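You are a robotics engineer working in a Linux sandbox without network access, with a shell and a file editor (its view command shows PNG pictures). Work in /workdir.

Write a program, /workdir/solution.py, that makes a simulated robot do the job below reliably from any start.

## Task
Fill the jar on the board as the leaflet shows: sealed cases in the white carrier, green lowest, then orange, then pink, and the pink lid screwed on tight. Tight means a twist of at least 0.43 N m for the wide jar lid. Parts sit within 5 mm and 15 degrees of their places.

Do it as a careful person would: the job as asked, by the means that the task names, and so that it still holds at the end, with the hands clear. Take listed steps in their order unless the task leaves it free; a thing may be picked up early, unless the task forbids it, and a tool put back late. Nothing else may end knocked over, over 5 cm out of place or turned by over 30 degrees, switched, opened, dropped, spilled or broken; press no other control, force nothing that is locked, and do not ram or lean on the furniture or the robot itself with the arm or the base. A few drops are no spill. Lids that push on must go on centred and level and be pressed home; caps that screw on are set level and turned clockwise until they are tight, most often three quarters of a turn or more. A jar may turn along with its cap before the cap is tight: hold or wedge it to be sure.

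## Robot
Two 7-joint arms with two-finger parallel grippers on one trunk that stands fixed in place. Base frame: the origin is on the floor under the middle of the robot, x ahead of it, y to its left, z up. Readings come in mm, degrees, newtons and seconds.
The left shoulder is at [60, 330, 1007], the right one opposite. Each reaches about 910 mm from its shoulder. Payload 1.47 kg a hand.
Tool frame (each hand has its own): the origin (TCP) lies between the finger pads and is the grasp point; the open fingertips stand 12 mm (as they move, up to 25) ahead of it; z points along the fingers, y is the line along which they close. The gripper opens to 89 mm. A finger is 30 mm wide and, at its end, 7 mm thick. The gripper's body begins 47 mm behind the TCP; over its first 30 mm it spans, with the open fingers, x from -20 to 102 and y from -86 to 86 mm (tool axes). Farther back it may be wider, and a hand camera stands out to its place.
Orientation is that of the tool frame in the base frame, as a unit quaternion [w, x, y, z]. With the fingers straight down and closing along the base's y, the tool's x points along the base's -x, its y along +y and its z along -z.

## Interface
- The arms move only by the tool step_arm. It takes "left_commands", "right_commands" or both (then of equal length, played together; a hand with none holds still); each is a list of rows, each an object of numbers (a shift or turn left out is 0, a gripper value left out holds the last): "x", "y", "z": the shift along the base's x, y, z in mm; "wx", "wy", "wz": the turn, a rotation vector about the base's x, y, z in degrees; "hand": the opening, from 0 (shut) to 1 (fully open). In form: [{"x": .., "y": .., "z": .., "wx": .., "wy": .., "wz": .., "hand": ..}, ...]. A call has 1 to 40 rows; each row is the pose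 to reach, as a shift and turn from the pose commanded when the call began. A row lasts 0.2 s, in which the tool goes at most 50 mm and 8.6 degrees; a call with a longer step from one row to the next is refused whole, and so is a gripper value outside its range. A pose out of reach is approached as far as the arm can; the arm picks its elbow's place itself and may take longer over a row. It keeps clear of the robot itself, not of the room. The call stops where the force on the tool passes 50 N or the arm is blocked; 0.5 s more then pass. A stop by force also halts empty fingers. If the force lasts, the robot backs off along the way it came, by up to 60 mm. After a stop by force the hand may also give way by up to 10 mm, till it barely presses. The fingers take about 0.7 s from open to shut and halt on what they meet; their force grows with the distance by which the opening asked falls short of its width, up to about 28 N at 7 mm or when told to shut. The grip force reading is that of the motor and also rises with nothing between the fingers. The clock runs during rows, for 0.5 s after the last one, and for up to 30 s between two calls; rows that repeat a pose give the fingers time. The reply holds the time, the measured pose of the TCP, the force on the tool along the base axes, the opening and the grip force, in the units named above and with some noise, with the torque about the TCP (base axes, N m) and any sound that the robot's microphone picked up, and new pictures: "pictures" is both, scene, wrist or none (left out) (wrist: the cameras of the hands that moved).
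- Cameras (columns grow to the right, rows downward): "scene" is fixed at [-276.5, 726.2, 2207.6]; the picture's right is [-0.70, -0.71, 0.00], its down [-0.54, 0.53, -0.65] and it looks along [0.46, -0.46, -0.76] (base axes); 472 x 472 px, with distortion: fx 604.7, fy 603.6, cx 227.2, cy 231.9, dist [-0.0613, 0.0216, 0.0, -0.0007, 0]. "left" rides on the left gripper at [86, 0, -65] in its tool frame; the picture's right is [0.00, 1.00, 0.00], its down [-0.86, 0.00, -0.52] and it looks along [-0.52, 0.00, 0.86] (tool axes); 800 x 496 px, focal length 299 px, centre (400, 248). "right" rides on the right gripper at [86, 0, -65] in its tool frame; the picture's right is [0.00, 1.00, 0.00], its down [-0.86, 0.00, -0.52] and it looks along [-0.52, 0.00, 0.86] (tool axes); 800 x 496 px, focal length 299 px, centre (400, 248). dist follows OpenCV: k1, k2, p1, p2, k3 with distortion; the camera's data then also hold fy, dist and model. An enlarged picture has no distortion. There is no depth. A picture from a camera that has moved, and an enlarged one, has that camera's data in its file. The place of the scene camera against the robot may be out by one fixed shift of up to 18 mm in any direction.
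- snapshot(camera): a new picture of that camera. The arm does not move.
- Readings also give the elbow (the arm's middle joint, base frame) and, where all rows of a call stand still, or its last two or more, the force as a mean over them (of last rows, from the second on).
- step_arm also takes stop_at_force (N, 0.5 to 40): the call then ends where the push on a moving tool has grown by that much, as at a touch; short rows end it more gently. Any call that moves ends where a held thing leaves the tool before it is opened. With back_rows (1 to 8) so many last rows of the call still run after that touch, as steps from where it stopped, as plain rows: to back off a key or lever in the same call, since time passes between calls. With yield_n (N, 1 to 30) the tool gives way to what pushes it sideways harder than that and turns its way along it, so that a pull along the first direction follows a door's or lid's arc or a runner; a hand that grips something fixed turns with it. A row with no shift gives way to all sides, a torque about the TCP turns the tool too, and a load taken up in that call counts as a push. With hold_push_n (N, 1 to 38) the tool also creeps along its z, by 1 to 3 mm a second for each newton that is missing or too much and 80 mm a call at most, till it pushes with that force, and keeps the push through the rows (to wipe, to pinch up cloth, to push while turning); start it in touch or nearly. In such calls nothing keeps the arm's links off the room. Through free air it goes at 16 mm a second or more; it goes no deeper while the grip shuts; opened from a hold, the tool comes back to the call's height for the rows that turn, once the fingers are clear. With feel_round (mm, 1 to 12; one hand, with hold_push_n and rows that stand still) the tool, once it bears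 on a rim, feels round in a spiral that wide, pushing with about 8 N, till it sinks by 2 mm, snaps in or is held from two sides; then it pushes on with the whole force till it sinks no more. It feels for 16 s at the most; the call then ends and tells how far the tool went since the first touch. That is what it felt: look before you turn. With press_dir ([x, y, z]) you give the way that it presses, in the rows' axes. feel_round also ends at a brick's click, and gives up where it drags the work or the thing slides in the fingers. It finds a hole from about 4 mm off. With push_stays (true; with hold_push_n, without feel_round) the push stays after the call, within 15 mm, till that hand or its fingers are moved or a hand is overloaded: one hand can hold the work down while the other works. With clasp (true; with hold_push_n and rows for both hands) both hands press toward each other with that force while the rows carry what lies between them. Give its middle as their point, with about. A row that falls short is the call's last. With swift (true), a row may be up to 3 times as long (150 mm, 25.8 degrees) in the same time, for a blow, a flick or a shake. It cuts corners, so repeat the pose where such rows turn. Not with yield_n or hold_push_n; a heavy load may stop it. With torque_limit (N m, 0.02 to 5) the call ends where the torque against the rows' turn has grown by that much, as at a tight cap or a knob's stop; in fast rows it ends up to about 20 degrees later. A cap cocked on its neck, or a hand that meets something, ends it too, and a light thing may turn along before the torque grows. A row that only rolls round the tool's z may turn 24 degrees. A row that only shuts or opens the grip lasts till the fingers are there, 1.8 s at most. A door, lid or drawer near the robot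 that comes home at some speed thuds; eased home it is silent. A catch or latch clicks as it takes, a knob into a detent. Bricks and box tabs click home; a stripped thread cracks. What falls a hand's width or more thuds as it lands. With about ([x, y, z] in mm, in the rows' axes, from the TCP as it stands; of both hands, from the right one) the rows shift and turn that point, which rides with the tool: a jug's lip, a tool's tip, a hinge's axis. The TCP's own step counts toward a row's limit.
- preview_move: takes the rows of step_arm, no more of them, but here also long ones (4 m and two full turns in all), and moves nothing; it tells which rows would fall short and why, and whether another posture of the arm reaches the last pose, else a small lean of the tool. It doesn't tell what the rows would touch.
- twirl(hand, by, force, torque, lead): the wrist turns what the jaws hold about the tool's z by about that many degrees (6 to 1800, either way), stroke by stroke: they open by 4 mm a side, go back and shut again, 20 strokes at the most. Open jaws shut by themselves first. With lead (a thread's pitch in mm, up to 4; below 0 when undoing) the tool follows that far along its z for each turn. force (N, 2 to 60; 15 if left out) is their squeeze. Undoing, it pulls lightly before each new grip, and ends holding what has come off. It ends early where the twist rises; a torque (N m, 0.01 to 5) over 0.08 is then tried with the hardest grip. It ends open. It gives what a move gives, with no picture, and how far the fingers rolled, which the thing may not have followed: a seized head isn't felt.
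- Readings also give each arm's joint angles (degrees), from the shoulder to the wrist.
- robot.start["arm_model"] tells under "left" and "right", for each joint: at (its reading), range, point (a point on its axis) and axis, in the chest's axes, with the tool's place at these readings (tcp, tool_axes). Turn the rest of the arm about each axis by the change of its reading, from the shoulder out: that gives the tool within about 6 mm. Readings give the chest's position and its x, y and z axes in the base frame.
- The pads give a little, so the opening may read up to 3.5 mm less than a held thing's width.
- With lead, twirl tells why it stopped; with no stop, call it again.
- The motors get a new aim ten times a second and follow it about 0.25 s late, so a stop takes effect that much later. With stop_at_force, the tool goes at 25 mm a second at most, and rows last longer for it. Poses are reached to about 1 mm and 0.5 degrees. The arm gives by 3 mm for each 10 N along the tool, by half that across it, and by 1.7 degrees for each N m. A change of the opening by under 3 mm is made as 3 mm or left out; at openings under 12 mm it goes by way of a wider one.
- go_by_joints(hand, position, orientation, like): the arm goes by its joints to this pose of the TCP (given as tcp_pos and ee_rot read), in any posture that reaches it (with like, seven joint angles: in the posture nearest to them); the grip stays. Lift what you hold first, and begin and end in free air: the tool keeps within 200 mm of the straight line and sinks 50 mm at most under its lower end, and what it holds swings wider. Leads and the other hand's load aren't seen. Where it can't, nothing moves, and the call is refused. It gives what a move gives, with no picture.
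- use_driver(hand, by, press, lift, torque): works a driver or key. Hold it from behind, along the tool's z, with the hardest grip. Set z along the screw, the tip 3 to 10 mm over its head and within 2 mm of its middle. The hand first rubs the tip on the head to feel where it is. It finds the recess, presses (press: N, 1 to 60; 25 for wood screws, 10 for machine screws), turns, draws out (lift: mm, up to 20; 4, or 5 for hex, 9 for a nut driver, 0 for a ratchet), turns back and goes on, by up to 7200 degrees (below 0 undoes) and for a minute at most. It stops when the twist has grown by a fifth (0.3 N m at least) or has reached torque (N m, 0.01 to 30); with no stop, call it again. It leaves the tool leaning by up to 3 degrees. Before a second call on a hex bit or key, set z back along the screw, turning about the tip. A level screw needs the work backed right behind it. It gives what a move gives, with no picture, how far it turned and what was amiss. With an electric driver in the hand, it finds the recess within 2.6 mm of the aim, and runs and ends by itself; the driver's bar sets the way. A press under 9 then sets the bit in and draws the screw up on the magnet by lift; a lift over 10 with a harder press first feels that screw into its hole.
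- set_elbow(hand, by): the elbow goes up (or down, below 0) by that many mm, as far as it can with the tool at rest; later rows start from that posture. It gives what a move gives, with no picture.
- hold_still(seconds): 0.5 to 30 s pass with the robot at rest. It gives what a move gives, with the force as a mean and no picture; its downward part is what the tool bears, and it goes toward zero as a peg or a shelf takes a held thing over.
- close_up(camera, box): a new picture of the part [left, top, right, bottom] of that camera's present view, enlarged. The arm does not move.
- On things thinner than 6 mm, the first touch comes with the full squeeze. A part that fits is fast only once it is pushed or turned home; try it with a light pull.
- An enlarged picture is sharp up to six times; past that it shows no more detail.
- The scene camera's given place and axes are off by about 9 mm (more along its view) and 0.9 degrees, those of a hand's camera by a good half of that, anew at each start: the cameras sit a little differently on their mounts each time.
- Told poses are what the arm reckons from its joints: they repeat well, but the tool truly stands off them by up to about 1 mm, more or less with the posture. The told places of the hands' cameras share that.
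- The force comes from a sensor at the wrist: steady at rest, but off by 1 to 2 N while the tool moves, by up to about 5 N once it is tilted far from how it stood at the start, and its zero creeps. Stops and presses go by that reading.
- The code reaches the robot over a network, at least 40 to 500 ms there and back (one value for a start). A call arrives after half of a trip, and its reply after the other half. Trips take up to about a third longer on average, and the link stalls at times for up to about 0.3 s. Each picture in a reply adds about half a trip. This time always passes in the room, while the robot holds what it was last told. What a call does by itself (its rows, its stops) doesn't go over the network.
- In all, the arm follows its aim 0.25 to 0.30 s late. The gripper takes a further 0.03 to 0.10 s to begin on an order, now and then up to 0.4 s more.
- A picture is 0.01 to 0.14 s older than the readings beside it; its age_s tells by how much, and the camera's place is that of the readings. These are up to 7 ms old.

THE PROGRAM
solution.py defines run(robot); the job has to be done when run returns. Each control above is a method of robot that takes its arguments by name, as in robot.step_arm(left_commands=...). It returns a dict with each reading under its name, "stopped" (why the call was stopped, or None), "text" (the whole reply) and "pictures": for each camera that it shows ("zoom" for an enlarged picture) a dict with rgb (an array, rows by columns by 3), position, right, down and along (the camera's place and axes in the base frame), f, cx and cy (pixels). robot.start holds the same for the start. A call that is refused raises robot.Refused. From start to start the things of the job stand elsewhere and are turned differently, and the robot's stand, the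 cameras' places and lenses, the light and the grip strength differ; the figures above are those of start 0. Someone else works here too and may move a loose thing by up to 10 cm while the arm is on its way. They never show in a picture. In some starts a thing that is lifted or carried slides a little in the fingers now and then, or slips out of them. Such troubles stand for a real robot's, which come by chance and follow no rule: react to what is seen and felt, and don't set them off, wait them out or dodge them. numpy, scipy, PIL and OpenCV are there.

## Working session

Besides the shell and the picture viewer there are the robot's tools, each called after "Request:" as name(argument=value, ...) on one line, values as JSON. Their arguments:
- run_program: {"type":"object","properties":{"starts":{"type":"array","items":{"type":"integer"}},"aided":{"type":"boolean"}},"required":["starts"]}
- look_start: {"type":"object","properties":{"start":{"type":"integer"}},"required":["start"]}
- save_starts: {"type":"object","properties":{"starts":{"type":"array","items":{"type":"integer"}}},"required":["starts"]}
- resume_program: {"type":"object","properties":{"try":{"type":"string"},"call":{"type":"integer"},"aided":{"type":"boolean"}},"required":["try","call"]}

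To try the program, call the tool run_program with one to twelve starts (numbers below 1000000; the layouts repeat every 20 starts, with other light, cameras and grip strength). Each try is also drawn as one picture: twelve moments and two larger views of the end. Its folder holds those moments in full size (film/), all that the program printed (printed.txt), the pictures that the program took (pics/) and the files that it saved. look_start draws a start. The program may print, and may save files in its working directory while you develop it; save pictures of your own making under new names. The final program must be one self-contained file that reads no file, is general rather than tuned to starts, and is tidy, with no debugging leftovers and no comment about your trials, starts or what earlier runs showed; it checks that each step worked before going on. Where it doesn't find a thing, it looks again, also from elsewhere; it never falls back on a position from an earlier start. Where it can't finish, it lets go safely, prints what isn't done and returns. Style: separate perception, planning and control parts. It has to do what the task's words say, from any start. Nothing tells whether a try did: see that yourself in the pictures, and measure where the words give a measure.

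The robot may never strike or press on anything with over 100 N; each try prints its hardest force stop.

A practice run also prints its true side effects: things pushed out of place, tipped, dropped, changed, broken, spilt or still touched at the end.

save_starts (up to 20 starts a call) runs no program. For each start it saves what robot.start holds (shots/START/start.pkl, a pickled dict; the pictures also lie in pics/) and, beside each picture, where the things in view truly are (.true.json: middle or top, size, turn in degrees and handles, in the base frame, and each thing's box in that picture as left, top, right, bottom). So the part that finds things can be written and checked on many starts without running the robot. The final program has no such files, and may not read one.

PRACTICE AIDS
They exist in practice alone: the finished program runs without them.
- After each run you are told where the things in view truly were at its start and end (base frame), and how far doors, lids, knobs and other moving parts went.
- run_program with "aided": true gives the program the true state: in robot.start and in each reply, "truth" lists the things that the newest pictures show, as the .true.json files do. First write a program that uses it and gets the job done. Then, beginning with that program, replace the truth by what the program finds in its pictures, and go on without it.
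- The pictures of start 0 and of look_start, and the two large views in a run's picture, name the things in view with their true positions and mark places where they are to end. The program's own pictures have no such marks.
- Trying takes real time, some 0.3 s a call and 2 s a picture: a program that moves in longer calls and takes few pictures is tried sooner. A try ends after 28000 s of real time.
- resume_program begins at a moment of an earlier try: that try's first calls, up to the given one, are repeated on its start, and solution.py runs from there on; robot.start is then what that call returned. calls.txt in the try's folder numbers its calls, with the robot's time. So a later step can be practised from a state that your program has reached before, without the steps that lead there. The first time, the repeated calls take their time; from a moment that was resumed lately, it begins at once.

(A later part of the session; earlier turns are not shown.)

```bash
cd /workdir; cat src/d_calib.py src/e_models.py src/f_find.py
```

```text
# =====================================================================================
# Perception: where a hand's camera truly sits
# =====================================================================================

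NOMINAL_MOUNT = Pose([86.3, 0.0, -64.8], turn([0, -31.15, 0]) @ turn([0, 0, 90]))

# Edges of a fully open finger as its camera sees them, in the tool frame: ends, points, way out.
FINGER_EDGES = (
    ((8.0, 44.7, 11.3), (-11.0, 44.7, 11.3), 12, (0, -1, 0.3)),
    ((-15.0, 44.53, 6.0), (-15.0, 44.52, -22.0), 16, (-0.3, -1, 0)),
    ((15.15, 51.85, 9.0), (15.15, 51.88, 1.6), 8, (0.3, 1, 0)),
    ((7.65, 58.4, -1.0), (7.65, 58.49, -17.5), 12, (0.3, 1, 0)),
    ((14.45, 48.0, 11.12), (14.45, 50.8, 11.12), 4, (1, 0, 1)),
)


def measure_mount(pictures):
    """The camera's pose in the tool frame, from the outline of the open fingers in its pictures."""
    views = [View(picture, NOMINAL_MOUNT) for picture in pictures]
    outline = joined(line(np.multiply(a, mirror), np.multiply(b, mirror), count, np.multiply(out, mirror), BRIGHTER)
                     for mirror in ((1, 1, 1), (1, -1, 1)) for a, b, count, out in FINGER_EDGES)
    normals = project_outline(views[0], Pose(), outline)[1]
    shift = np.zeros(3)
    for across, along, step, gap in ((18, 40, 1.5, 4), (2, 3, 0.5, 2)):
        shifts = shift + grid(span(across, step), span(across, step), span(along, 1.5 * step)) @ NOMINAL_MOUNT.R.T
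        pixels = views[0].project(outline.points + shifts[:, None])
        score = 0
        for view in views:
            grey = cv2.GaussianBlur(view.log.mean(2), (0, 0), 1.0)
            rise = sample(grey, pixels + gap * normals) - sample(grey, pixels - gap * normals)
            score = score + np.clip(rise, -0.7, 0.7).mean(1)
        shift = shifts[np.argmax(score)]
    fit = fit_outline(views, lambda view, pose: outline, Pose(shift), [6, 6, 8, 1.2, 1.2, 1.2],
                      [1.5, 1.0, 0.7, 0.5], faint=0.15, tolerance=0.2)
    return Fit(fit.pose.inverse() * NOMINAL_MOUNT, fit.support)
# =====================================================================================
# Perception: how the parts look
# =====================================================================================

# Colour as (log red/green, log blue/green), less that of the board in the same light.
CHROMA = {"green": (-1.1, -0.3), "orange": (0.52, -0.72), "pink": (0.68, 0.6),
          "lid": (0.12, 0.35), "white": (-0.17, 0.27)}
TO_CHROMA = np.array([[1.0, -1.0, 0.0], [0.0, -1.0, 1.0]])


def away_from(colour):
    """The change of log colour at the edge of a thing of this colour, whatever the shade."""
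    return -unit(np.array(CHROMA[colour]) @ TO_CHROMA)


def silhouette(solid, view, pose, spacing, contrast):
    pixels = view.project(pose.apply(solid.corners))
    ring = cv2.convexHull(pixels.astype(np.float32), returnPoints=False)[:, 0]
    ring = np.r_[ring, ring[:1]]
    run = np.r_[0, np.cumsum(np.linalg.norm(np.diff(pixels[ring], axis=0), axis=1))]
    middle = solid.corners.mean(0)
    count = int(np.clip(run[-1] / (spacing * view.scale(pose.apply(middle))), 4, 200))
    at = (np.arange(count) + 0.5) * run[-1] / count
    k = np.clip(np.searchsorted(run, at) - 1, 0, len(ring) - 2)
    a, b = solid.corners[ring[k]], solid.corners[ring[k + 1]]
    points = a + (b - a) * ((at - run[k]) / (run[k + 1] - run[k] + 1e-9))[:, None]
    return Outline(points, unit(b - a), unit(points - middle), np.ones((count, 1)) * contrast)


def polygon(corners, count, contrast=ANY):
    """The sides of a flat polygon, short of its corners."""
    corners = np.asarray(corners, float)
    return joined(line(a + 0.15 * (b - a), b - 0.15 * (b - a), count, unit((a + b) / 2 - corners.mean(0)), contrast)
                  for a, b in zip(corners, np.roll(corners, 1, axis=0)))


# How far (mm) edges are sought, round by round, when a pose is known well, fairly and roughly.
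CLOSE_REACHES = (2.5, 1.8, 1.2, 0.8)
FAIR_REACHES, WIDE_REACHES = (4, *CLOSE_REACHES), (6, 4, *CLOSE_REACHES)


@dataclass
class Model:
    """The look of a part: (solid, spacing, contrast) bodies and (outline, facing) marks on them."""
    bodies: list
    marks: list = field(default_factory=list)
    faint: float = 0.04
    load: list = field(default_factory=list)  # poses of the cases that it carries

    def fit(self, views, pose, freedom, reaches=CLOSE_REACHES):
        blur = 1.0 / views[0].scale(pose.p)
        return fit_outline(views, self.outline, pose, freedom, reaches, self.faint, max(0.4, 0.65 * blur))

    def outline(self, view, pose):
        """The edges that the view should show."""
        eye = pose.local(view.camera.p)
        pieces = [silhouette(solid, view, pose, spacing, contrast) for solid, spacing, contrast in self.bodies]
        pieces += [mark[(unit(eye - mark.points) * facing).sum(1) > 0.25] for mark, facing in self.marks]
        outline = joined(pieces)
        if len(self.bodies) > 1:
            for solid, _, _ in self.bodies:
                outline = outline[~solid.hides(outline.points, eye, -0.3)]
        return outline[view.behind((CASE_BODY, pose * case) for case in self.load).sees(pose.apply(outline.points))]


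SEAL_TOP = np.array([[5.9, -5.1, 9.1], [15.5, -5.1, 9.1], [15.5, 5.1, 9.1], [5.9, 5.1, 9.1]])
SEAL_SIDE = np.array([[17.2, -5.1, -5.8], [17.2, -5.1, 6.7], [17.2, 5.1, 6.7], [17.2, 5.1, -5.8]])


def case_model(colour):
    off_seal = unit(-away_from(colour) - 0.6 * BRIGHTER)
    return Model([(CASE_BODY, 2.0, away_from(colour))],
                 [(polygon(SEAL_TOP, 5, off_seal), UP), (polygon(SEAL_SIDE, 3, off_seal), heading(0))], faint=0.06)


OFF_WHITE = unit(away_from("white") - 0.35 * BRIGHTER)
CARRIER_MODEL = Model(
    [(CARRIER_DISC, 5.0, OFF_WHITE), (CARRIER_POST, 4.0, ANY), (CARRIER_KNOB, 2.0, ANY)]
    + [(pin, 4.0, OFF_WHITE) for pin in CARRIER_PINS],
    [(polygon(CARRIER_POST.corners[3:], 5), UP)], faint=0.025)
LID_MODEL = Model([(LID_CAP, 4.0, away_from("lid"))])
MODELS = {"carrier": CARRIER_MODEL, "lid": LID_MODEL, **{colour: case_model(colour) for colour in LAYERS}}

BOARD_EDGES = polygon([[BOARD_X[i], BOARD_Y[j], 0] for i, j in ((0, 0), (1, 0), (1, 1), (0, 1))], 24,
                      unit([0.4, 0.4, -0.8]))
JAR_MODEL = Model([(JAR_FOOT, 5.0, away_from("white"))] + [(chock, 3.0, BRIGHTER) for chock in CHOCKS])


def jar_outline(view, pose):
    """Foot, chocks and those stretches of the rim that the thread does not cross."""
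    eye = unit(pose.local(view.camera.p)[:2])
    outer = circle(JAR_MOUTH + 2, JAR_HEIGHT, 90, away_from("white"))
    inner = circle(JAR_MOUTH, JAR_HEIGHT, 90, -away_from("white"))
    rim = outer[outer.outward[:, :2] @ eye < -0.1] + inner[inner.outward[:, :2] @ eye > 0.7]
    return Model(JAR_MODEL.bodies, [(rim, UP)]).outline(view, pose)
# =====================================================================================
# Perception: finding the parts
# =====================================================================================


def hidden(view, points):
    """Which points lie outside the picture or behind the hand."""
    flat = points.reshape(-1, 3)
    out = ~view.shows(view.project(flat))
    for solid, where in view.screens:
        pixels = view.project(where.apply(solid.corners))
        mask = np.zeros(view.rgb.shape[:2], np.uint8)
        cv2.fillConvexPoly(mask, cv2.convexHull(np.clip(pixels, -1e4, 1e4).astype(np.int32)), 1)
        out |= sample(cv2.dilate(mask, np.ones((5, 5))), view.project(flat)) > 0
    return out.reshape(points.shape[:-1])


def sweep(views, outline, z, xs, ys):
    """How well a flat outline at height z matches the pictures at each place of a grid."""
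    step = xs[1] - xs[0]
    cells = np.round(outline.points[:, :2] / step).astype(int)
    pad = np.abs(cells).max(0)
    gx, gy = (np.arange(-p, len(a) + p) * step + a[0] for a, p in zip((xs, ys), pad))
    plane = grid(gx, gy, [z]).reshape(len(gx), len(gy), 3)
    normals = outline.tangents[:, 1::-1] * [1, -1]
    normals = normals * np.sign((normals * outline.outward[:, :2]).sum(1))[:, None]
    score = np.zeros((len(xs), len(ys)), np.float32)
    for view in views:
        top = cv2.GaussianBlur(sample(view.log, view.project(plane)), (0, 0), 0.8)
        seen = ndimage.binary_erosion(~hidden(view, plane), iterations=2)
        slopes = np.concatenate(np.gradient(top, axis=(0, 1)), axis=2) * seen[..., None]
        for (i, j), normal, contrast in zip(cells + pad, normals, outline.contrast):
            direction = np.outer(normal, contrast).ravel().astype(np.float32)
            score += np.tanh(slopes[i:i + len(xs), j:j + len(ys)] @ direction / 0.025)
    return score / (len(cells) * len(views))


def peaks(score, xs, ys, count, apart):
    size = int(apart / (xs[1] - xs[0]))
    spots = np.argwhere(score == ndimage.maximum_filter(score, size))
    spots = sorted(spots, key=lambda ij: -score[tuple(ij)])[:count]
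    return [(score[i, j], xs[i], ys[j]) for i, j in spots]


def find_board(views, heights=np.arange(737.0, 790.0, 8.0)):
    """The board's frame, from its edges, the chocks and the jar's foot."""
    chocks = joined(polygon(chock.corners[[1, 3, 7, 5]], 3, BRIGHTER) for chock in CHOCKS)
    pattern = BOARD_EDGES + chocks + polygon(JAR_FOOT.corners[8:], 3, away_from("white"))
    xs, ys = np.arange(300.0, 850.0, 4.0), np.arange(-300.0, 300.0, 4.0)
    _, x, y, z = max(peaks(sweep(views, pattern, z, xs, ys), xs, ys, 1, 40)[0] + (z,) for z in heights)
    return fit_outline(views, lambda view, pose: BOARD_EDGES + JAR_MODEL.outline(view, pose),
                       Pose([x, y, z]), [10, 10, 10, 0, 0, 3], [8, 6, 4, 3, 2], tolerance=1.2)


def fit_jar(views, pose, freedom=(3, 3, 2, 0, 0, 1)):
    return fit_outline(views, jar_outline, pose, freedom, [3, 2, 1.2, 0.8], faint=0.03, tolerance=0.5)


def chroma(view):
    return view.log @ TO_CHROMA.T.astype(np.float32) - view.board_chroma.astype(np.float32)


def board_chroma(view, board):
    """The colour of the bare board as this camera sees it."""
    points = board.apply(grid(np.arange(*BOARD_X, 6.0), np.arange(*BOARD_Y, 6.0), [0]))
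    return np.median(sample(view.log, view.project(points[~hidden(view, points)])), axis=0) @ TO_CHROMA.T


def colour_mask(view, colour):
    u, v = np.moveaxis(cv2.GaussianBlur(chroma(view), (0, 0), 0.7), 2, 0)
    tint = u + 0.4 * v  # the same in warm and in cool light
    return {"green": tint < -0.5,
            "orange": (u > 0.27) & (v < 0.1 - 0.6 * u) & (u > -0.4 * v),
            "pink": (tint > 0.5) & (v > 0.15),
            "lid": (tint > 0.13) & (tint < 0.45) & (v > 0.1 + 0.3 * u)}[colour]


def blobs(view, colour, z, areas):
    """Convex hulls of the patches of a colour whose size (mm², at height z) lies within `areas`."""
    size = max(1, int(1.5 * view.scale(view.on_level(view.size / 2, z)))) | 1
    mask = cv2.morphologyEx(colour_mask(view, colour).astype(np.uint8), cv2.MORPH_OPEN, np.ones((size, size)))
    mask = cv2.morphologyEx(mask, cv2.MORPH_CLOSE, np.ones((size + 2, size + 2)))
    found = []
    for contour in cv2.findContours(mask, cv2.RETR_EXTERNAL, cv2.CHAIN_APPROX_SIMPLE)[0]:
        hull = cv2.convexHull(contour)[:, 0].astype(float)
        middle = view.on_level((hull.min(0) + hull.max(0)) / 2, z)
        slant = view.camera.local(middle)[2] / np.linalg.norm(middle - view.camera.p)
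        if areas[0] < cv2.contourArea(hull.astype(np.float32)) * slant / view.scale(middle) ** 2 < areas[1]:
            found.append((hull, middle))
    return found


def leanings(tilts):
    """Turns that lean the z axis by each of the tilts, toward all sides."""
    return np.array([turn(tilt * heading(side)) for tilt in tilts
                     for side in np.linspace(0, 360, max(1, round(26 * np.sin(np.radians(tilt)))), endpoint=False)])


CASE_TURNS = np.array([lean @ turn([0, 0, yaw]) for lean in leanings([0, 13, 26, 40, 90, 154, 167, 180])
                       for yaw in range(0, 360, 10)])
LID_TURNS = leanings([0, 6, 12, 18])


def match_hull(view, hull, middle, solid, turns):
    """For each turn of a solid, where it best fills a patch's hull, and by how much (mm) it misses."""
    ray = unit(middle - view.camera.p)
    across = unit(np.cross(view.camera.R[:, 1], ray))
    axes = np.c_[across, np.cross(ray, across), ray]
    ways = heading(np.arange(0, 360, 15.0))[:, :2]
    seen = view.rays(hull) @ axes
    reach = (seen[:, :2] / seen[:, 2:] @ ways.T).max(0) + 0.5 / view.f
    distance = np.linalg.norm(middle - view.camera.p)
    corners = (solid.corners @ turns.transpose(0, 2, 1) @ axes).astype(np.float32)
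    model = (corners[..., :2] / (distance + corners[..., 2:]) @ ways.T.astype(np.float32)).max(1)
    design = np.concatenate([np.broadcast_to(ways, model.shape + (2,)), model[..., None]], axis=2)
    normal = design.transpose(0, 2, 1)
    answer = np.linalg.solve(normal @ design, (normal @ reach)[..., None])
    miss = np.sqrt((((design @ answer)[..., 0] - reach) ** 2).mean(1)) * distance
    answer = answer[..., 0]
    places = view.camera.p + np.c_[answer[:, :2], np.ones(len(turns))] @ axes.T * distance / answer[:, 2:]
    return places, miss


def seal_match(view, colour, places, turns):
    """For each pose of a case: paleness where its seals would be, less that beside them."""
    paleness = np.clip(1 - chroma(view) @ np.float32(CHROMA[colour]) / np.sum(np.square(CHROMA[colour])), 0, 1)
    score = np.zeros(len(turns))
    for corners, facing in ((SEAL_TOP, UP), (SEAL_SIDE, heading(0))):
        middle = corners.mean(0)
        on = middle + 0.6 * (np.r_[corners, [middle]] - middle)
        beside = np.concatenate([middle + 0.3 * (corners - middle) + [0, side, 0] for side in (-8, 8)])
        values = sample(paleness, view.project(places[:, None] + np.r_[on, beside] @ turns.transpose(0, 2, 1)))
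        shown = (unit(view.camera.p - places) * (turns @ facing)).sum(1)
        score += (values[:, :len(on)].mean(1) - values[:, len(on):].mean(1) - 0.25) * np.clip(2 * shown - 0.2, 0, 1)
    return score


def find_cases(view, colour, z, wanted, ledge, turns=CASE_TURNS):
    """The cases of a colour in one picture.

    `wanted` picks the patches by their place, and `ledge` tells where a case has something to lean on.
    """
    tilts = np.degrees(np.arccos(np.clip(turns[:, 2, 2], -1, 1)))
    found = []
    for hull, middle in blobs(view, colour, z, (450, 2300)):
        if not wanted(middle) or not view.shows(hull).all():
            continue
        places, miss = match_hull(view, hull, middle, CASE_BODY, turns)
        cost = miss - 1.5 * seal_match(view, colour, places, turns)
        fits = []
        for low, high in ((-1, 1), (1, 45), (1, 45), (45, 135), (135, 181)):
            costs = np.where((tilts > low) & (tilts < high), cost, np.inf)
            best = np.argmin(costs)
            if np.isfinite(costs[best]):
                sway = 3 if high == 1 else 12
                fits.append(MODELS[colour].fit([view], Pose(places[best], turns[best]), (4, 4, 6, sway, sway, 10)))
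                cost[(turns * turns[best]).sum((1, 2)) > 1 + 2 * np.cos(np.radians(12))] = np.inf

        def merit(fit):
            askew = abs(wrap(fit.pose.tilt, 90)) > 8
            return (fit.support + 0.35 * sealed(view, colour, fit.pose) - 0.05 * (fit.pose.tilt > 45)
                    - askew * (0.02 if ledge(fit.pose.p) else 0.15))

        found.append(max(fits, key=merit))
    return found


def sealed(view, colour, pose):
    return seal_match(view, colour, pose.p[None], pose.R[None])[0]


def edge_score(view, outline, pose, reach=1.0):
    """Share of an outline that has an edge of the picture close by."""
    pixels, normals = project_outline(view, pose, outline)
    scale = view.scale(pose.p)
    strength = find_edges(view, pixels, normals, outline.contrast, max(reach * scale, 1.0), max(scale, 1.0))[1]
    return float(np.mean(view.shows(pixels) * strength / (strength + 0.04))) if len(outline) else 0.0


def find_carrier(views, model, z, xs, ys, wanted):
    """The upright carrier, by its disc and then its pins and post."""
    disc = circle(50.5, 0, 48, OFF_WHITE)
    disc_model = Model(model.bodies[:1])
    fits = [Fit(Pose(), 0.0)]
    spots = [(x, y) for _, x, y in peaks(sweep(views, disc, z + 3, xs, ys), xs, ys, 8, 40) if wanted([x, y, z])]
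    for x, y in spots[:3]:
        place = fit_outline(views, disc_model.outline, Pose([x, y, z]), [4, 4, 4, 0, 0, 0], [4, 3, 2],
                            faint=0.04, tolerance=1.0).pose.p
        pose = max((Pose.level(place, yaw) for yaw in range(0, 120, 3)),
                   key=lambda at: sum(edge_score(view, model.outline(view, at), at) for view in views))
        fits.append(model.fit(views, pose, (4, 4, 3, 0, 0, 5)))
    return max(fits, key=lambda fit: fit.support)


def find_lid(view, z, wanted):
    """The lid, lying on or near the height z."""
    fits = [Fit(Pose(), 0.0)]
    for hull, middle in blobs(view, "lid", z + LID_SKIRT, (5000, 18000)):
        if wanted(middle):
            places, miss = match_hull(view, hull, middle - LID_SKIRT * UP, LID_CAP, LID_TURNS)
            best = np.argmin(miss)
            for pose in (Pose(places[best], LID_TURNS[best]), Pose(middle - LID_SKIRT * UP)):
                fits.append(LID_MODEL.fit([view], pose, (10, 10, 8, 6, 6, 0), (8, 5, 3, 2, 1.2, 0.8)))
    return max(fits, key=lambda fit: fit.support)


def find_held(view, model, pose):
    """A thing that had this pose between the fingers and may have slid or swung; all in the tool's frame."""
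    steps = [(0, 0, 0, 0, 0, 0), (0, 0, 7, 0, 0, 0), (0, 0, 3, 0, 12, 0), (0, 0, 3, 0, -12, 0)]
    fits = [model.fit([view], pose.stepped(np.array(step)), (3, 0.7, 3, 2, 6, 2), FAIR_REACHES) for step in steps]
    return max(fits, key=lambda fit: fit.support + 0.1 * (fit is fits[0]))


def find_carrier_in_jar(view, model):
    """The carrier on the jar's floor; the view is one in the board's frame."""
    return max((model.fit([view], CARRIER_SEATS[0] * Pose.level([0, 0, 0], yaw), (4, 4, 0.7, 0, 0, 5), WIDE_REACHES)
                for yaw in range(-60, 60, 10)), key=lambda fit: fit.support)


def find_lid_on_jar(view):
    """The lid on the jar's neck; the view is one in the board's frame."""
    return max((LID_MODEL.fit([view], Pose(LID_LOOSE * UP), (spread, spread, 5, spread + 1, spread + 1, 0), reaches)
                for spread, reaches in ((3, (5, 3, 2, 1.2, 0.8)), (10, (16, 10, 6, 4, 2, 1.2, 0.8)))),
               key=lambda fit: fit.support)


def cover(view, colour, pose):
    """The share of a case's top, if it had this pose, that has the colour in the picture."""
    top = pose.apply(grid(span(12, 2), span(12, 2), [CASE_HEIGHT / 2]))
    pixels = view.project(top[view.sees(top)])
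    return sample(colour_mask(view, colour).astype(np.float32), pixels).mean() if len(pixels) else 0.0


def find_seated(view, colour, seat):
    """The case on or near a seat of the carrier."""
    starts = [Pose.level([0, 0, 0], yaw) for yaw in span(30, 10)] + [Pose([-1.5, y, 0]) for y in (-5, 5)]
    return max((MODELS[colour].fit([view], seat * start, (3, 3, 1, 3, 3, 6), FAIR_REACHES)
                for start in starts), key=lambda fit: fit.support)
```

```bash
cd /workdir; cat src/g_scene.py src/h_reach.py src/i_plan.py
```

```text
# =====================================================================================
# Perception: what lies where
# =====================================================================================

# The support from which a fit is believed: of a part, of one that the jar partly hides, and of the clear jar itself.
SURE, LIKELY, FAINT = 0.4, 0.33, 0.25
# How far off its place, in mm and degrees, a part may be: by the task, as measured, and once set right.
ALLOWED, SEATED, SET_RIGHT = (5.0, 15.0), (4.2, 12.5), (3.0, 9.0)
UPRIGHT_TURNS = CASE_TURNS[CASE_TURNS[:, 2, 2] > 0.5]


@dataclass(eq=False)
class Thing:
    kind: str  # "carrier", "lid" or the colour of a case
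    pose: Pose

    @property
    def name(self):
        return self.kind + " case" * (self.kind in LAYERS)

    @property
    def part(self):
        return PARTS[self.kind]

    @property
    def middle(self):
        return self.pose.apply(self.part.middle * UP)

    @property
    def solids(self):
        return [(solid, self.pose) for solid in self.part.solids]


class Scene:
    """The board, the things that lie about and those that are in and on the jar."""

    def __init__(self):
        self.board = None
        self.loose = []
        self.carrier = None  # while it is in the jar
        self.lid = None      # while it is on the jar
        self.packed = {}     # (layer, bay) -> fit of the case, in the carrier's frame
        self.margin = 35.0   # how far off the board things are looked for

    def missing(self, kind):
        """How many things of a kind have yet to go into the jar or onto it."""
        if kind in LAYERS:
            return len(BAYS) - sum(LAYERS[layer] == kind for layer, _ in self.packed)
        return int(getattr(self, kind) is None)

    def full(self):
        return not any(map(self.missing, LAYERS))

    def lying(self, kind):
        return [thing for thing in self.loose if thing.kind == kind]

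    def forget(self, thing):
        self.loose = [other for other in self.loose if other is not thing]

    def model(self, kind):
        if kind == "carrier":
            return replace(CARRIER_MODEL, load=[fit.pose for fit in self.packed.values()])
        return MODELS[kind]

    def seat(self, layer, bay):
        return self.carrier.pose * case_seat(layer, bay)

    def carrier_seat(self, pose):
        """That place of the carrier in the jar which is nearest to a pose."""
        return min((self.board * seat for seat in CARRIER_SEATS), key=lambda seat: abs(wrap(seat.yaw - pose.yaw)))

    def crooked(self, limits, shift=Pose()):
        """The places, as (layer, bay), whose cases are not seen to be this near to their seats."""
        return [place for place, fit in self.packed.items()
                if fit.support < SURE or not (shift * fit.pose).near(case_seat(*place), *limits)]

    def off_centre(self):
        """Whether the carrier stands so far off its place that it or a case in it comes near the limits."""
        shift = self.carrier_seat(self.carrier.pose).inverse() * self.carrier.pose
        return not shift.near(Pose(), 2.5, 5) or (not shift.near(Pose(), 0.8, 2) and bool(self.crooked(SEATED, shift)))

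    def off_board(self, points):
        """How far points lie outside the board's edges, seen from above."""
        local = self.board.local(points)[..., :2]
        return np.maximum([BOARD_X[0], BOARD_Y[0]] - local, local - [BOARD_X[1], BOARD_Y[1]]).max(-1)

    def rested(self, thing, eye):
        """The pose slid along the line of sight till the thing lies on the board or the table."""
        pose = thing.pose.levelled() if thing.pose.tilt < (5 if thing.kind == "lid" else 12) else thing.pose
        ray = (pose.p - eye) / (pose.p - eye)[2]
        for _ in range(2):
            points = pose.apply(thing.part.solids[0].corners)
            on_board = self.off_board(points) < (-6 if pose.tilt > 1 else -0.3 * thing.part.radius)
            pose = pose.shifted(ray * (self.board.p[2] - BOARD_THICKNESS * ~on_board - points[:, 2]).max())
        return pose

    def spot(self, view, kind, within):
        """Fits of the loose things of a kind that a picture shows no farther off than `within`."""
        z, eye = self.board.p[2], view.camera.p

        def wanted(point):
            point = np.asarray(point)
            ring = point + 0.5 * PARTS[kind].radius * heading(np.arange(0, 360, 45.0))
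            return (self.off_board(point) < self.margin and np.linalg.norm((point - eye)[:2]) < within
                    and not JAR_BODY.hides(self.board.local([point]), self.board.local(eye), 0)[0]
                    and not hidden(view, ring).any())

        if kind == "carrier":
            xs, ys = (np.arange(low - self.margin, high + self.margin, 3.0) + origin
                      for (low, high), origin in zip((BOARD_X, BOARD_Y), self.board.p))
            return [find_carrier([view], self.model(kind), z, xs, ys, wanted)]
        if kind == "lid":
            return [find_lid(view, z, wanted)]
        close = view.scale(view.on_level(view.size / 2, z)) > 1.05
        return find_cases(view, kind, z + CASE_HEIGHT / 2, wanted, lambda point: -4 < self.off_board(point) < 25,
                          CASE_TURNS if close else UPRIGHT_TURNS)

    def update(self, view, within=np.inf, kinds=PARTS, expected=None):
        """Take in a picture: what it shows replaces what was known of the same things, and of an expected one."""
        self.forget(expected)
        for kind in filter(self.missing, kinds):
            fits = self.spot(view, kind, within)
            if expected and expected.kind == kind:
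                fits.append(self.model(kind).fit([view], expected.pose, (5, 5, 4, 6, 6, 6), WIDE_REACHES))
            seen = [Thing(kind, self.rested(Thing(kind, fit.pose), view.camera.p))
                    for fit in sorted(fits, key=lambda fit: -fit.support) if fit.support > SURE]
            distinct = []
            for thing in seen + self.lying(kind):
                if all(np.linalg.norm(thing.pose.p - other.pose.p) > thing.part.radius for other in distinct):
                    distinct.append(thing)
            self.loose = [thing for thing in self.loose if thing.kind != kind] + distinct[:self.missing(kind)]

    def read_bays(self, view, carrier, layer):
        """Take in which bays of the carrier hold a case of this layer, and how each lies."""
        colour = LAYERS[layer]
        view = view.behind(carrier.solids).within(carrier.pose)
        seats = {bay: case_seat(layer, bay) for bay in BAYS if cover(view, colour, case_seat(layer, bay)) > 0.2}
        self.packed = {place: fit for place, fit in self.packed.items() if place[0] != layer}
        for bay, seat in seats.items():
            neighbours = [(CASE_BODY, other) for other in seats.values() if other is not seat]
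            self.packed[layer, bay] = find_seated(view.behind(neighbours), colour, seat)

    def read_jar(self, view, layer):
        """Take in what is on the jar, or else what is in it."""
        carrier = find_carrier_in_jar(view.within(self.board), self.model("carrier"))
        if self.full():
            lid = find_lid_on_jar(view.within(self.board))
            self.lid = Thing("lid", self.board * lid.pose) if lid.support > max(LIKELY, carrier.support) else None
        if self.lid is None:
            self.carrier = Thing("carrier", self.board * carrier.pose) if carrier.support > LIKELY else None
            if self.carrier:
                self.read_bays(view, self.carrier, layer)
# =====================================================================================
# Planning: what an arm can reach
# =====================================================================================


class Chain:
    """The kinematics of one arm, with its elbow kept up."""

    SEED = np.array([30.0, 0, 0, 110, 0, 60, 0])
    SPARE = np.array([6.0, 6, 6, 6, 6, 6, 12])  # kept from the joints' limits

    def __init__(self, model, chest):
        self.at = np.array(model["at"], float)
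        self.range = np.array(model["range"], float)
        self.points = chest.apply(model["point"])
        self.axes = unit(model["axis"]) @ chest.R.T
        self.tool = chest * Pose(model["tcp"], Rotation.from_matrix(np.transpose(model["tool_axes"])).as_matrix())
        self.shoulder = self.points[1]
        self.stretch = np.linalg.norm(np.diff(self.points[[1, 3, 5]], axis=0), axis=1).sum() - 12
        self.wrist = self.tool.local(self.points[5])

    def forward(self, joints):
        """The tool's pose, and a point on each joint's axis and that axis."""
        frame, points, axes = Pose(), [], []
        for point, axis, R in zip(self.points, self.axes, turn(self.axes * (joints - self.at)[:, None])):
            points.append(frame.apply(point))
            axes.append(frame.R @ axis)
            frame = frame * Pose(point - R @ point, R)
        return frame * self.tool, np.array(points), np.array(axes)

    def solve(self, pose):
        """Joint angles that reach a pose with something to spare, or None."""
        shoulder = pose.local(self.shoulder)
        nearest = np.hypot(np.hypot(*shoulder[:2]) - np.hypot(*self.wrist[:2]), shoulder[2] - self.wrist[2])
        if nearest > self.stretch:
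            return None
        joints = self.SEED.copy()
        for _ in range(30):
            tool, points, axes = self.forward(joints)
            step = tool.step_to(pose)
            error = np.r_[step[:3] / 300, np.radians(step[3:]), -np.radians(joints[2])]
            if np.abs(error).max() < 3e-4:
                joints[6] = wrap(joints[6])
                inside = np.all((joints > self.range[:, 0] + self.SPARE) & (joints < self.range[:, 1] - self.SPARE))
                return joints if inside and np.linalg.norm(points[5] - self.shoulder) < self.stretch else None
            jacobian = np.vstack([np.cross(axes, tool.p - points).T / 300, axes.T, np.eye(7)[2]])
            change = np.linalg.solve(jacobian.T @ jacobian + 1e-4 * np.eye(7), jacobian.T @ error)
            joints += np.degrees(change) * min(1.0, 0.4 / np.abs(change[:6]).max())
        return None

    def leaned_in(self, pose, pivot, most):
        """The pose, leaned about a pivot toward the shoulder no more than is needed to reach it, or None."""
        axis = unit(np.cross(UP, self.shoulder - pivot))
        for lean in np.arange(0, most + 1, 2.0):
            R = turn(lean * axis)
            leaned = Pose(pivot + R @ (pose.p - pivot), R @ pose.R)
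            if self.solve(leaned) is not None:
                return leaned
        return None
# =====================================================================================
# Planning: grips and moves
# =====================================================================================

SIDES = {"left": 1, "right": -1}
STAND_OFF = 30.0      # from where the fingers go straight at a thing
HOVER = 165.0         # height of the TCP over the board in travel
RELEASE = 76.0        # lowest height of the TCP over a bay: below it the fingers' links meet the jar's rim
GRIP_INSET = 4.0      # the fingers hold a case this far behind its middle, to pass the carrier's pins

# The fittings of the workplace, in the board's frame: leaflet stand, stock jar, tray and wall.
KEEP_OUT = [Solid(np.r_[grid((85, 300), (-550, -122), [-11]), grid((182, 300), (-550, -122), [257])]),
            spindle([(46, -11), (46, 122)], 16, (168, -58, 0)),
            box((88, 215), (268, 445), (-11, 7)),
            box((-600, 600), (-900, -540), (-11, 900))]


def grip_at(part, tip, camera_side, pitch=0.0):
    """The tool in a part's frame: fingertips at `tip`, pitched about the line along which they close."""
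    R = turn([0, 0, camera_side + 180]) @ DOWN @ turn([0, pitch, 0])
    return Pose(tip, R).backed(fingertip(part.width))


def overhang(part, grip):
    """How far a held part reaches beyond the TCP."""
    return grip.local(part.wires)[:, 2].max()


def slant(tool):
    """The angle between the fingers and straight down."""
    return 180.0 - tool.tilt


# Grips with which a case can go into a bay, best first, and those that only serve to lay it better.
BAY_GRIPS = [grip_at(CASE, [-GRIP_INSET, 0, CASE_HEIGHT / 2 - depth], side, pitch)
             for pitch in (0, 5, -5) for side in (0, 180) for depth in (10, 7)]
CASE_GRIPS = [grip_at(CASE, [0, 0, 0], side, pitch).backed(back)
              for back in (1, 4, 7) for side in range(0, 360, 90) for pitch in range(-180, 180, 15)]
CASE_SIDEWAYS = [turn(90 * heading(side)) for side in range(0, 360, 90)]
KNOB_GRIPS = {kind: [grip_at(PARTS[kind], height * UP, side) for side in range(0, 360, 15)]
              for kind, height in (("carrier", CARRIER_HEIGHT - 17), ("lid", LID_SKIRT + 7))}
# The tool with its nearly shut fingertips on the top of a case, to turn it where it can't be gripped.
PRESS_OPENING = 12.5
PRESSES = [Pose(CASE_HEIGHT / 2 * UP, turn([0, 0, side]) @ DOWN).backed(fingertip(PRESS_OPENING)) for side in (180, 0)]


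@dataclass
class Move:
    """An arm takes a thing with a grip and brings it to a pose."""
    arm: str
    thing: Thing
    grip: Pose
    goal: Pose
    bay: int = None


@functools.lru_cache(maxsize=None)
def hand_wires(opening):
    return np.concatenate([solid.wires() for solid in finger_solids(opening)] + [solid.wires(10) for solid in HAND_BODY])


class Planner:
    def __init__(self, scene, chains):
        self.scene, self.chains = scene, chains
        self.failed = []  # (arm, pose of the tool) that could not be reached in spite of the plan
        self.columns = [(spindle([(65, -400), (65, 60)], 12), Pose(chain.shoulder)) for chain in chains.values()]

    def clear(self, tools, points, margin, but=None):
        """Whether points that ride with the tool keep clear of everything in all these poses."""
        obstacles = [(solid, self.scene.board) for solid in [TABLE, BOARD_SLAB, JAR_BODY] + CHOCKS + KEEP_OUT]
        things = [thing for thing in self.scene.loose + [self.scene.lid] if thing and thing is not but]
        obstacles += self.columns + [pair for thing in things for pair in thing.solids]
        cloud = np.concatenate([tool.apply(points) for tool in tools])
        return not any(solid.touches(where.local(cloud), margin) for solid, where in obstacles)

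    def raised(self, arm, tool, hang=0.0, most_lean=14):
        """The tool so high that what hangs this far below it passes over the jar, or None."""
        tool = tool.at_height(self.scene.board.p[2] + max(HOVER, JAR_HEIGHT + 18 + hang))
        return self.chains[arm].leaned_in(tool, tool.backed(-hang).p, most_lean)

    def hover(self, arm, part, grip, pose, most_lean=14):
        """The upright tool over a part's pose, high enough to carry the part over the jar, or None."""
        tool = pose * grip
        upright = Pose(tool.backed(-fingertip(part.width)).p, Pose(R=tool.R @ DOWN).levelled().R @ DOWN)
        return self.raised(arm, upright, overhang(part, grip), most_lean)

    def reaches(self, arm, tool, hover):
        """Whether the arm reaches both poses without unwinding its wrist between them."""
        if hover is None:
            return False
        low, high = self.chains[arm].solve(tool), self.chains[arm].solve(hover)
        return low is not None and abs(low[6] - high[6]) < 90

    def has_room(self, thing, tool, margin):
        """Whether the open fingers can go straight at a thing till the tool has this pose."""
        return self.clear(tool.backed(STAND_OFF).way_to(tool, 3), hand_wires(thing.part.opening), margin, but=thing)

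    def can_take(self, arm, thing, grip, pose, margin=2.5):
        """Whether the arm can take the thing from this pose with this grip, or leave it there."""
        tool = pose * grip
        if slant(tool) > 62 or any(name == arm and tool.near(other, 30, 20) for name, other in self.failed):
            return False
        if not self.has_room(thing, tool, margin):
            return False
        hover = self.hover(arm, thing.part, grip, pose)
        points = np.r_[hand_wires(thing.part.opening), grip.local(thing.part.wires)]
        return (self.reaches(arm, tool, hover)
                and self.clear([hover] + hover.way_to(tool.backed(STAND_OFF), 5), points, margin, but=thing))

    def over_mouth(self, arm, part, grip, seat):
        """The tool when the part is just above the jar's rim, straight over its seat."""
        bottom = self.scene.board.p[2] + JAR_HEIGHT + 5
        above = seat.at_height(bottom - part.wires[:, 2].min())
        return self.chains[arm].leaned_in(above * grip, above.at_height(bottom).p, 6) or above * grip

    def in_bay(self, grip, seat):
        """The tool when it lets a case go: at its seat, or as near as the jar's mouth allows."""
        tool = seat.shifted(0.7 * UP) * grip
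        return tool.at_height(max(tool.p[2], self.scene.board.p[2] + RELEASE))

    def can_fill(self, arm, grip, seat):
        return self.reaches(arm, self.in_bay(grip, seat), self.hover(arm, CASE, grip, seat, 10))

    def suits_bay(self, grip):
        """Whether a case that is held like this can go in without the fingers meeting the carrier."""
        tip = grip.backed(-fingertip(CASE_WIDTH)).p
        return slant(grip) < 8 and abs(tip[0] + GRIP_INSET + 0.5) < 3 and tip[2] < CASE_HEIGHT / 2 - 3.5

    def packing(self, cases, poses, bays, arms, layer):
        """A move that takes one of the cases from its pose straight into one of the bays, or None."""
        fills = functools.lru_cache(None)(lambda arm, grip, bay: self.can_fill(arm, grip, self.scene.seat(layer, bay)))
        for grips, margin in ((BAY_GRIPS[:4], 5.0), (BAY_GRIPS, 2.5)):
            for arm, grip, (case, pose) in itertools.product(arms, grips, zip(cases, poses)):
                open_bays = [bay for bay in bays if fills(arm, grip, bay)]
                if open_bays and self.can_take(arm, case, grip, pose, margin):
                    return Move(arm, case, grip, self.scene.seat(layer, open_bays[0]), open_bays[0])
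        return None

    def free_spots(self, thing):
        """Places on the board with room round them for the thing, those in front of the jar first."""
        room = thing.part.footprint + 12
        spots = grid(np.arange(BOARD_X[0] + room, BOARD_X[1] - room, 20), span(BOARD_Y[1] - room - 10, 20), [0])
        disc = grid(span(room, 6), span(room, 6), [6])
        disc = disc[np.linalg.norm(disc[:, :2], axis=1) <= room]
        for spot in sorted(spots, key=lambda spot: np.linalg.norm(spot - [-140, 0, 0])):
            place = self.scene.board.apply(spot)
            if np.linalg.norm(spot) > JAR_RADIUS + 65 and self.clear([Pose(place)], disc, 3, but=thing):
                yield place

    def rests(self, arm, thing, grip, turns, spots=4):
        """Poses on free spots of the board in which the arm can leave the thing, turned by one of the turns."""
        for place in itertools.islice(self.free_spots(thing), spots):
            for R, yaw in itertools.product(turns, range(0, 360, 30)):
                pose = Pose(place, turn([0, 0, yaw]) @ R)
                pose = pose.shifted(-(thing.part.solids[0].corners @ R.T)[:, 2].min() * UP)
                if self.can_take(arm, thing, grip, pose):
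                    yield pose

    def relaying(self, case, pose, bays, arms, layer):
        """A move that lays a case so that it can be packed, or on its side if it lies on its top, or None."""
        upturned = pose.tilt > 125
        turns = CASE_SIDEWAYS if upturned else [np.eye(3)]
        worst = {grip: max(slant(pose * grip), min(slant(Pose(R=R) * grip) for R in turns)) for grip in CASE_GRIPS}
        for grip, arm in itertools.product(sorted(CASE_GRIPS, key=lambda grip: round(worst[grip] / 10)), arms):
            if worst[grip] < 62 and self.can_take(arm, case, grip, pose):
                onward = self.relaying if upturned else lambda *args: self.packing([args[0]], [args[1]], *args[2:])
                for rest in self.rests(arm, case, grip, turns):
                    if onward(case, rest, bays, arms, layer):
                        return Move(arm, case, grip, rest)
        return None

    def case_move(self, cases, layer, arms):
        bays = [bay for bay in BAYS if (layer, bay) not in self.scene.packed]
        move = self.packing(cases, [case.pose for case in cases], bays, arms, layer)
        for case in cases:
            move = move or self.relaying(case, case.pose, bays, arms, layer)
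        return move

    def knob_grips(self, thing, arms):
        """Arms, grips on a thing's knob and leans allowed over the jar, the best first."""
        for most_lean, arm in itertools.product((0, 6), arms):
            homeward = unit((self.chains[arm].shoulder - thing.pose.p) * [1, 1, 0])
            for grip in sorted(KNOB_GRIPS[thing.kind], key=lambda grip: -(thing.pose * grip).R[:, 0] @ homeward):
                yield arm, grip, most_lean

    def knob_move(self, thing, goals, arms):
        """A move that brings the loose carrier or lid to one of the goals at the jar, or None."""
        for arm, grip, most_lean in self.knob_grips(thing, arms):
            if self.can_take(arm, thing, grip, thing.pose, 4.0):
                for goal in sorted(goals, key=lambda goal: abs(wrap(goal.yaw - thing.pose.yaw))):
                    if self.reaches(arm, goal * grip, self.hover(arm, thing.part, grip, goal, most_lean)):
                        return Move(arm, thing, grip, goal)
        return None

    def holds(self, thing, arms):
        """Moves that take the carrier or the lid where it is at the jar, and leave it there."""
        for arm, grip, most_lean in self.knob_grips(thing, arms):
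            if self.reaches(arm, thing.pose * grip, self.hover(arm, thing.part, grip, thing.pose, most_lean)):
                yield Move(arm, thing, grip, thing.pose)

    def unpacking(self, places, arms):
        """A move that stands the carrier on the board so that the cases in these places can be set right, or None."""
        for move in itertools.islice(self.holds(self.scene.carrier, arms), 12):
            for rest in self.rests(move.arm, move.thing, move.grip, [np.eye(3)]):
                if all(self.pressing(move.thing, rest, place, arms) for place in places):
                    return replace(move, goal=rest)
        return None

    def pressing(self, carrier, pose, place, arms):
        """An arm, and the tool's poses over a crooked case, on it and when it has been set right; or None."""
        seat, lying = case_seat(*place), self.scene.packed[place].pose
        error = wrap(lying.yaw - seat.yaw)
        for arm, press in itertools.product(arms, PRESSES):
            start = pose * Pose.level(lying.at_height(seat.p[2]).p, seat.yaw + error / 2) * press
            end = pose * Pose.level(seat.p, seat.yaw - error / 2) * press
            hover = self.raised(arm, start, most_lean=0)
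            if (self.reaches(arm, start, hover) and self.reaches(arm, end, hover)
                    and self.clear([start, end] + start.way_to(hover, 4), hand_wires(13), 3.0, but=carrier)):
                return arm, hover, start, end
        return None

    def route(self, arm, joints, goal, points):
        """Poses with their joint angles by which the arm gets to a goal through free air, or None."""
        chain = self.chains[arm]
        start, end = chain.forward(joints)[0], chain.solve(goal)
        if end is None:
            return None

        def free(a, b):
            return self.clear([chain.forward(a + (b - a) * t)[0] for t in np.linspace(0, 1, 25)[1:-1]], points, 5.0)

        if free(joints, end):
            return [(goal, end)]
        for back, rise in ((60, 40), (120, 100), (200, 200)):
            middle = chain.solve(goal.shifted((start.p - goal.p) / 2 + [-back, 0, rise]))
            if middle is not None:
                for roll in ((joints[6] + end[6]) / 2, joints[6], end[6]):
                    via = np.r_[middle[:6], roll]
                    if free(joints, via) and free(via, end):
                        return [(chain.forward(via)[0], via), (goal, end)]
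        return None
```

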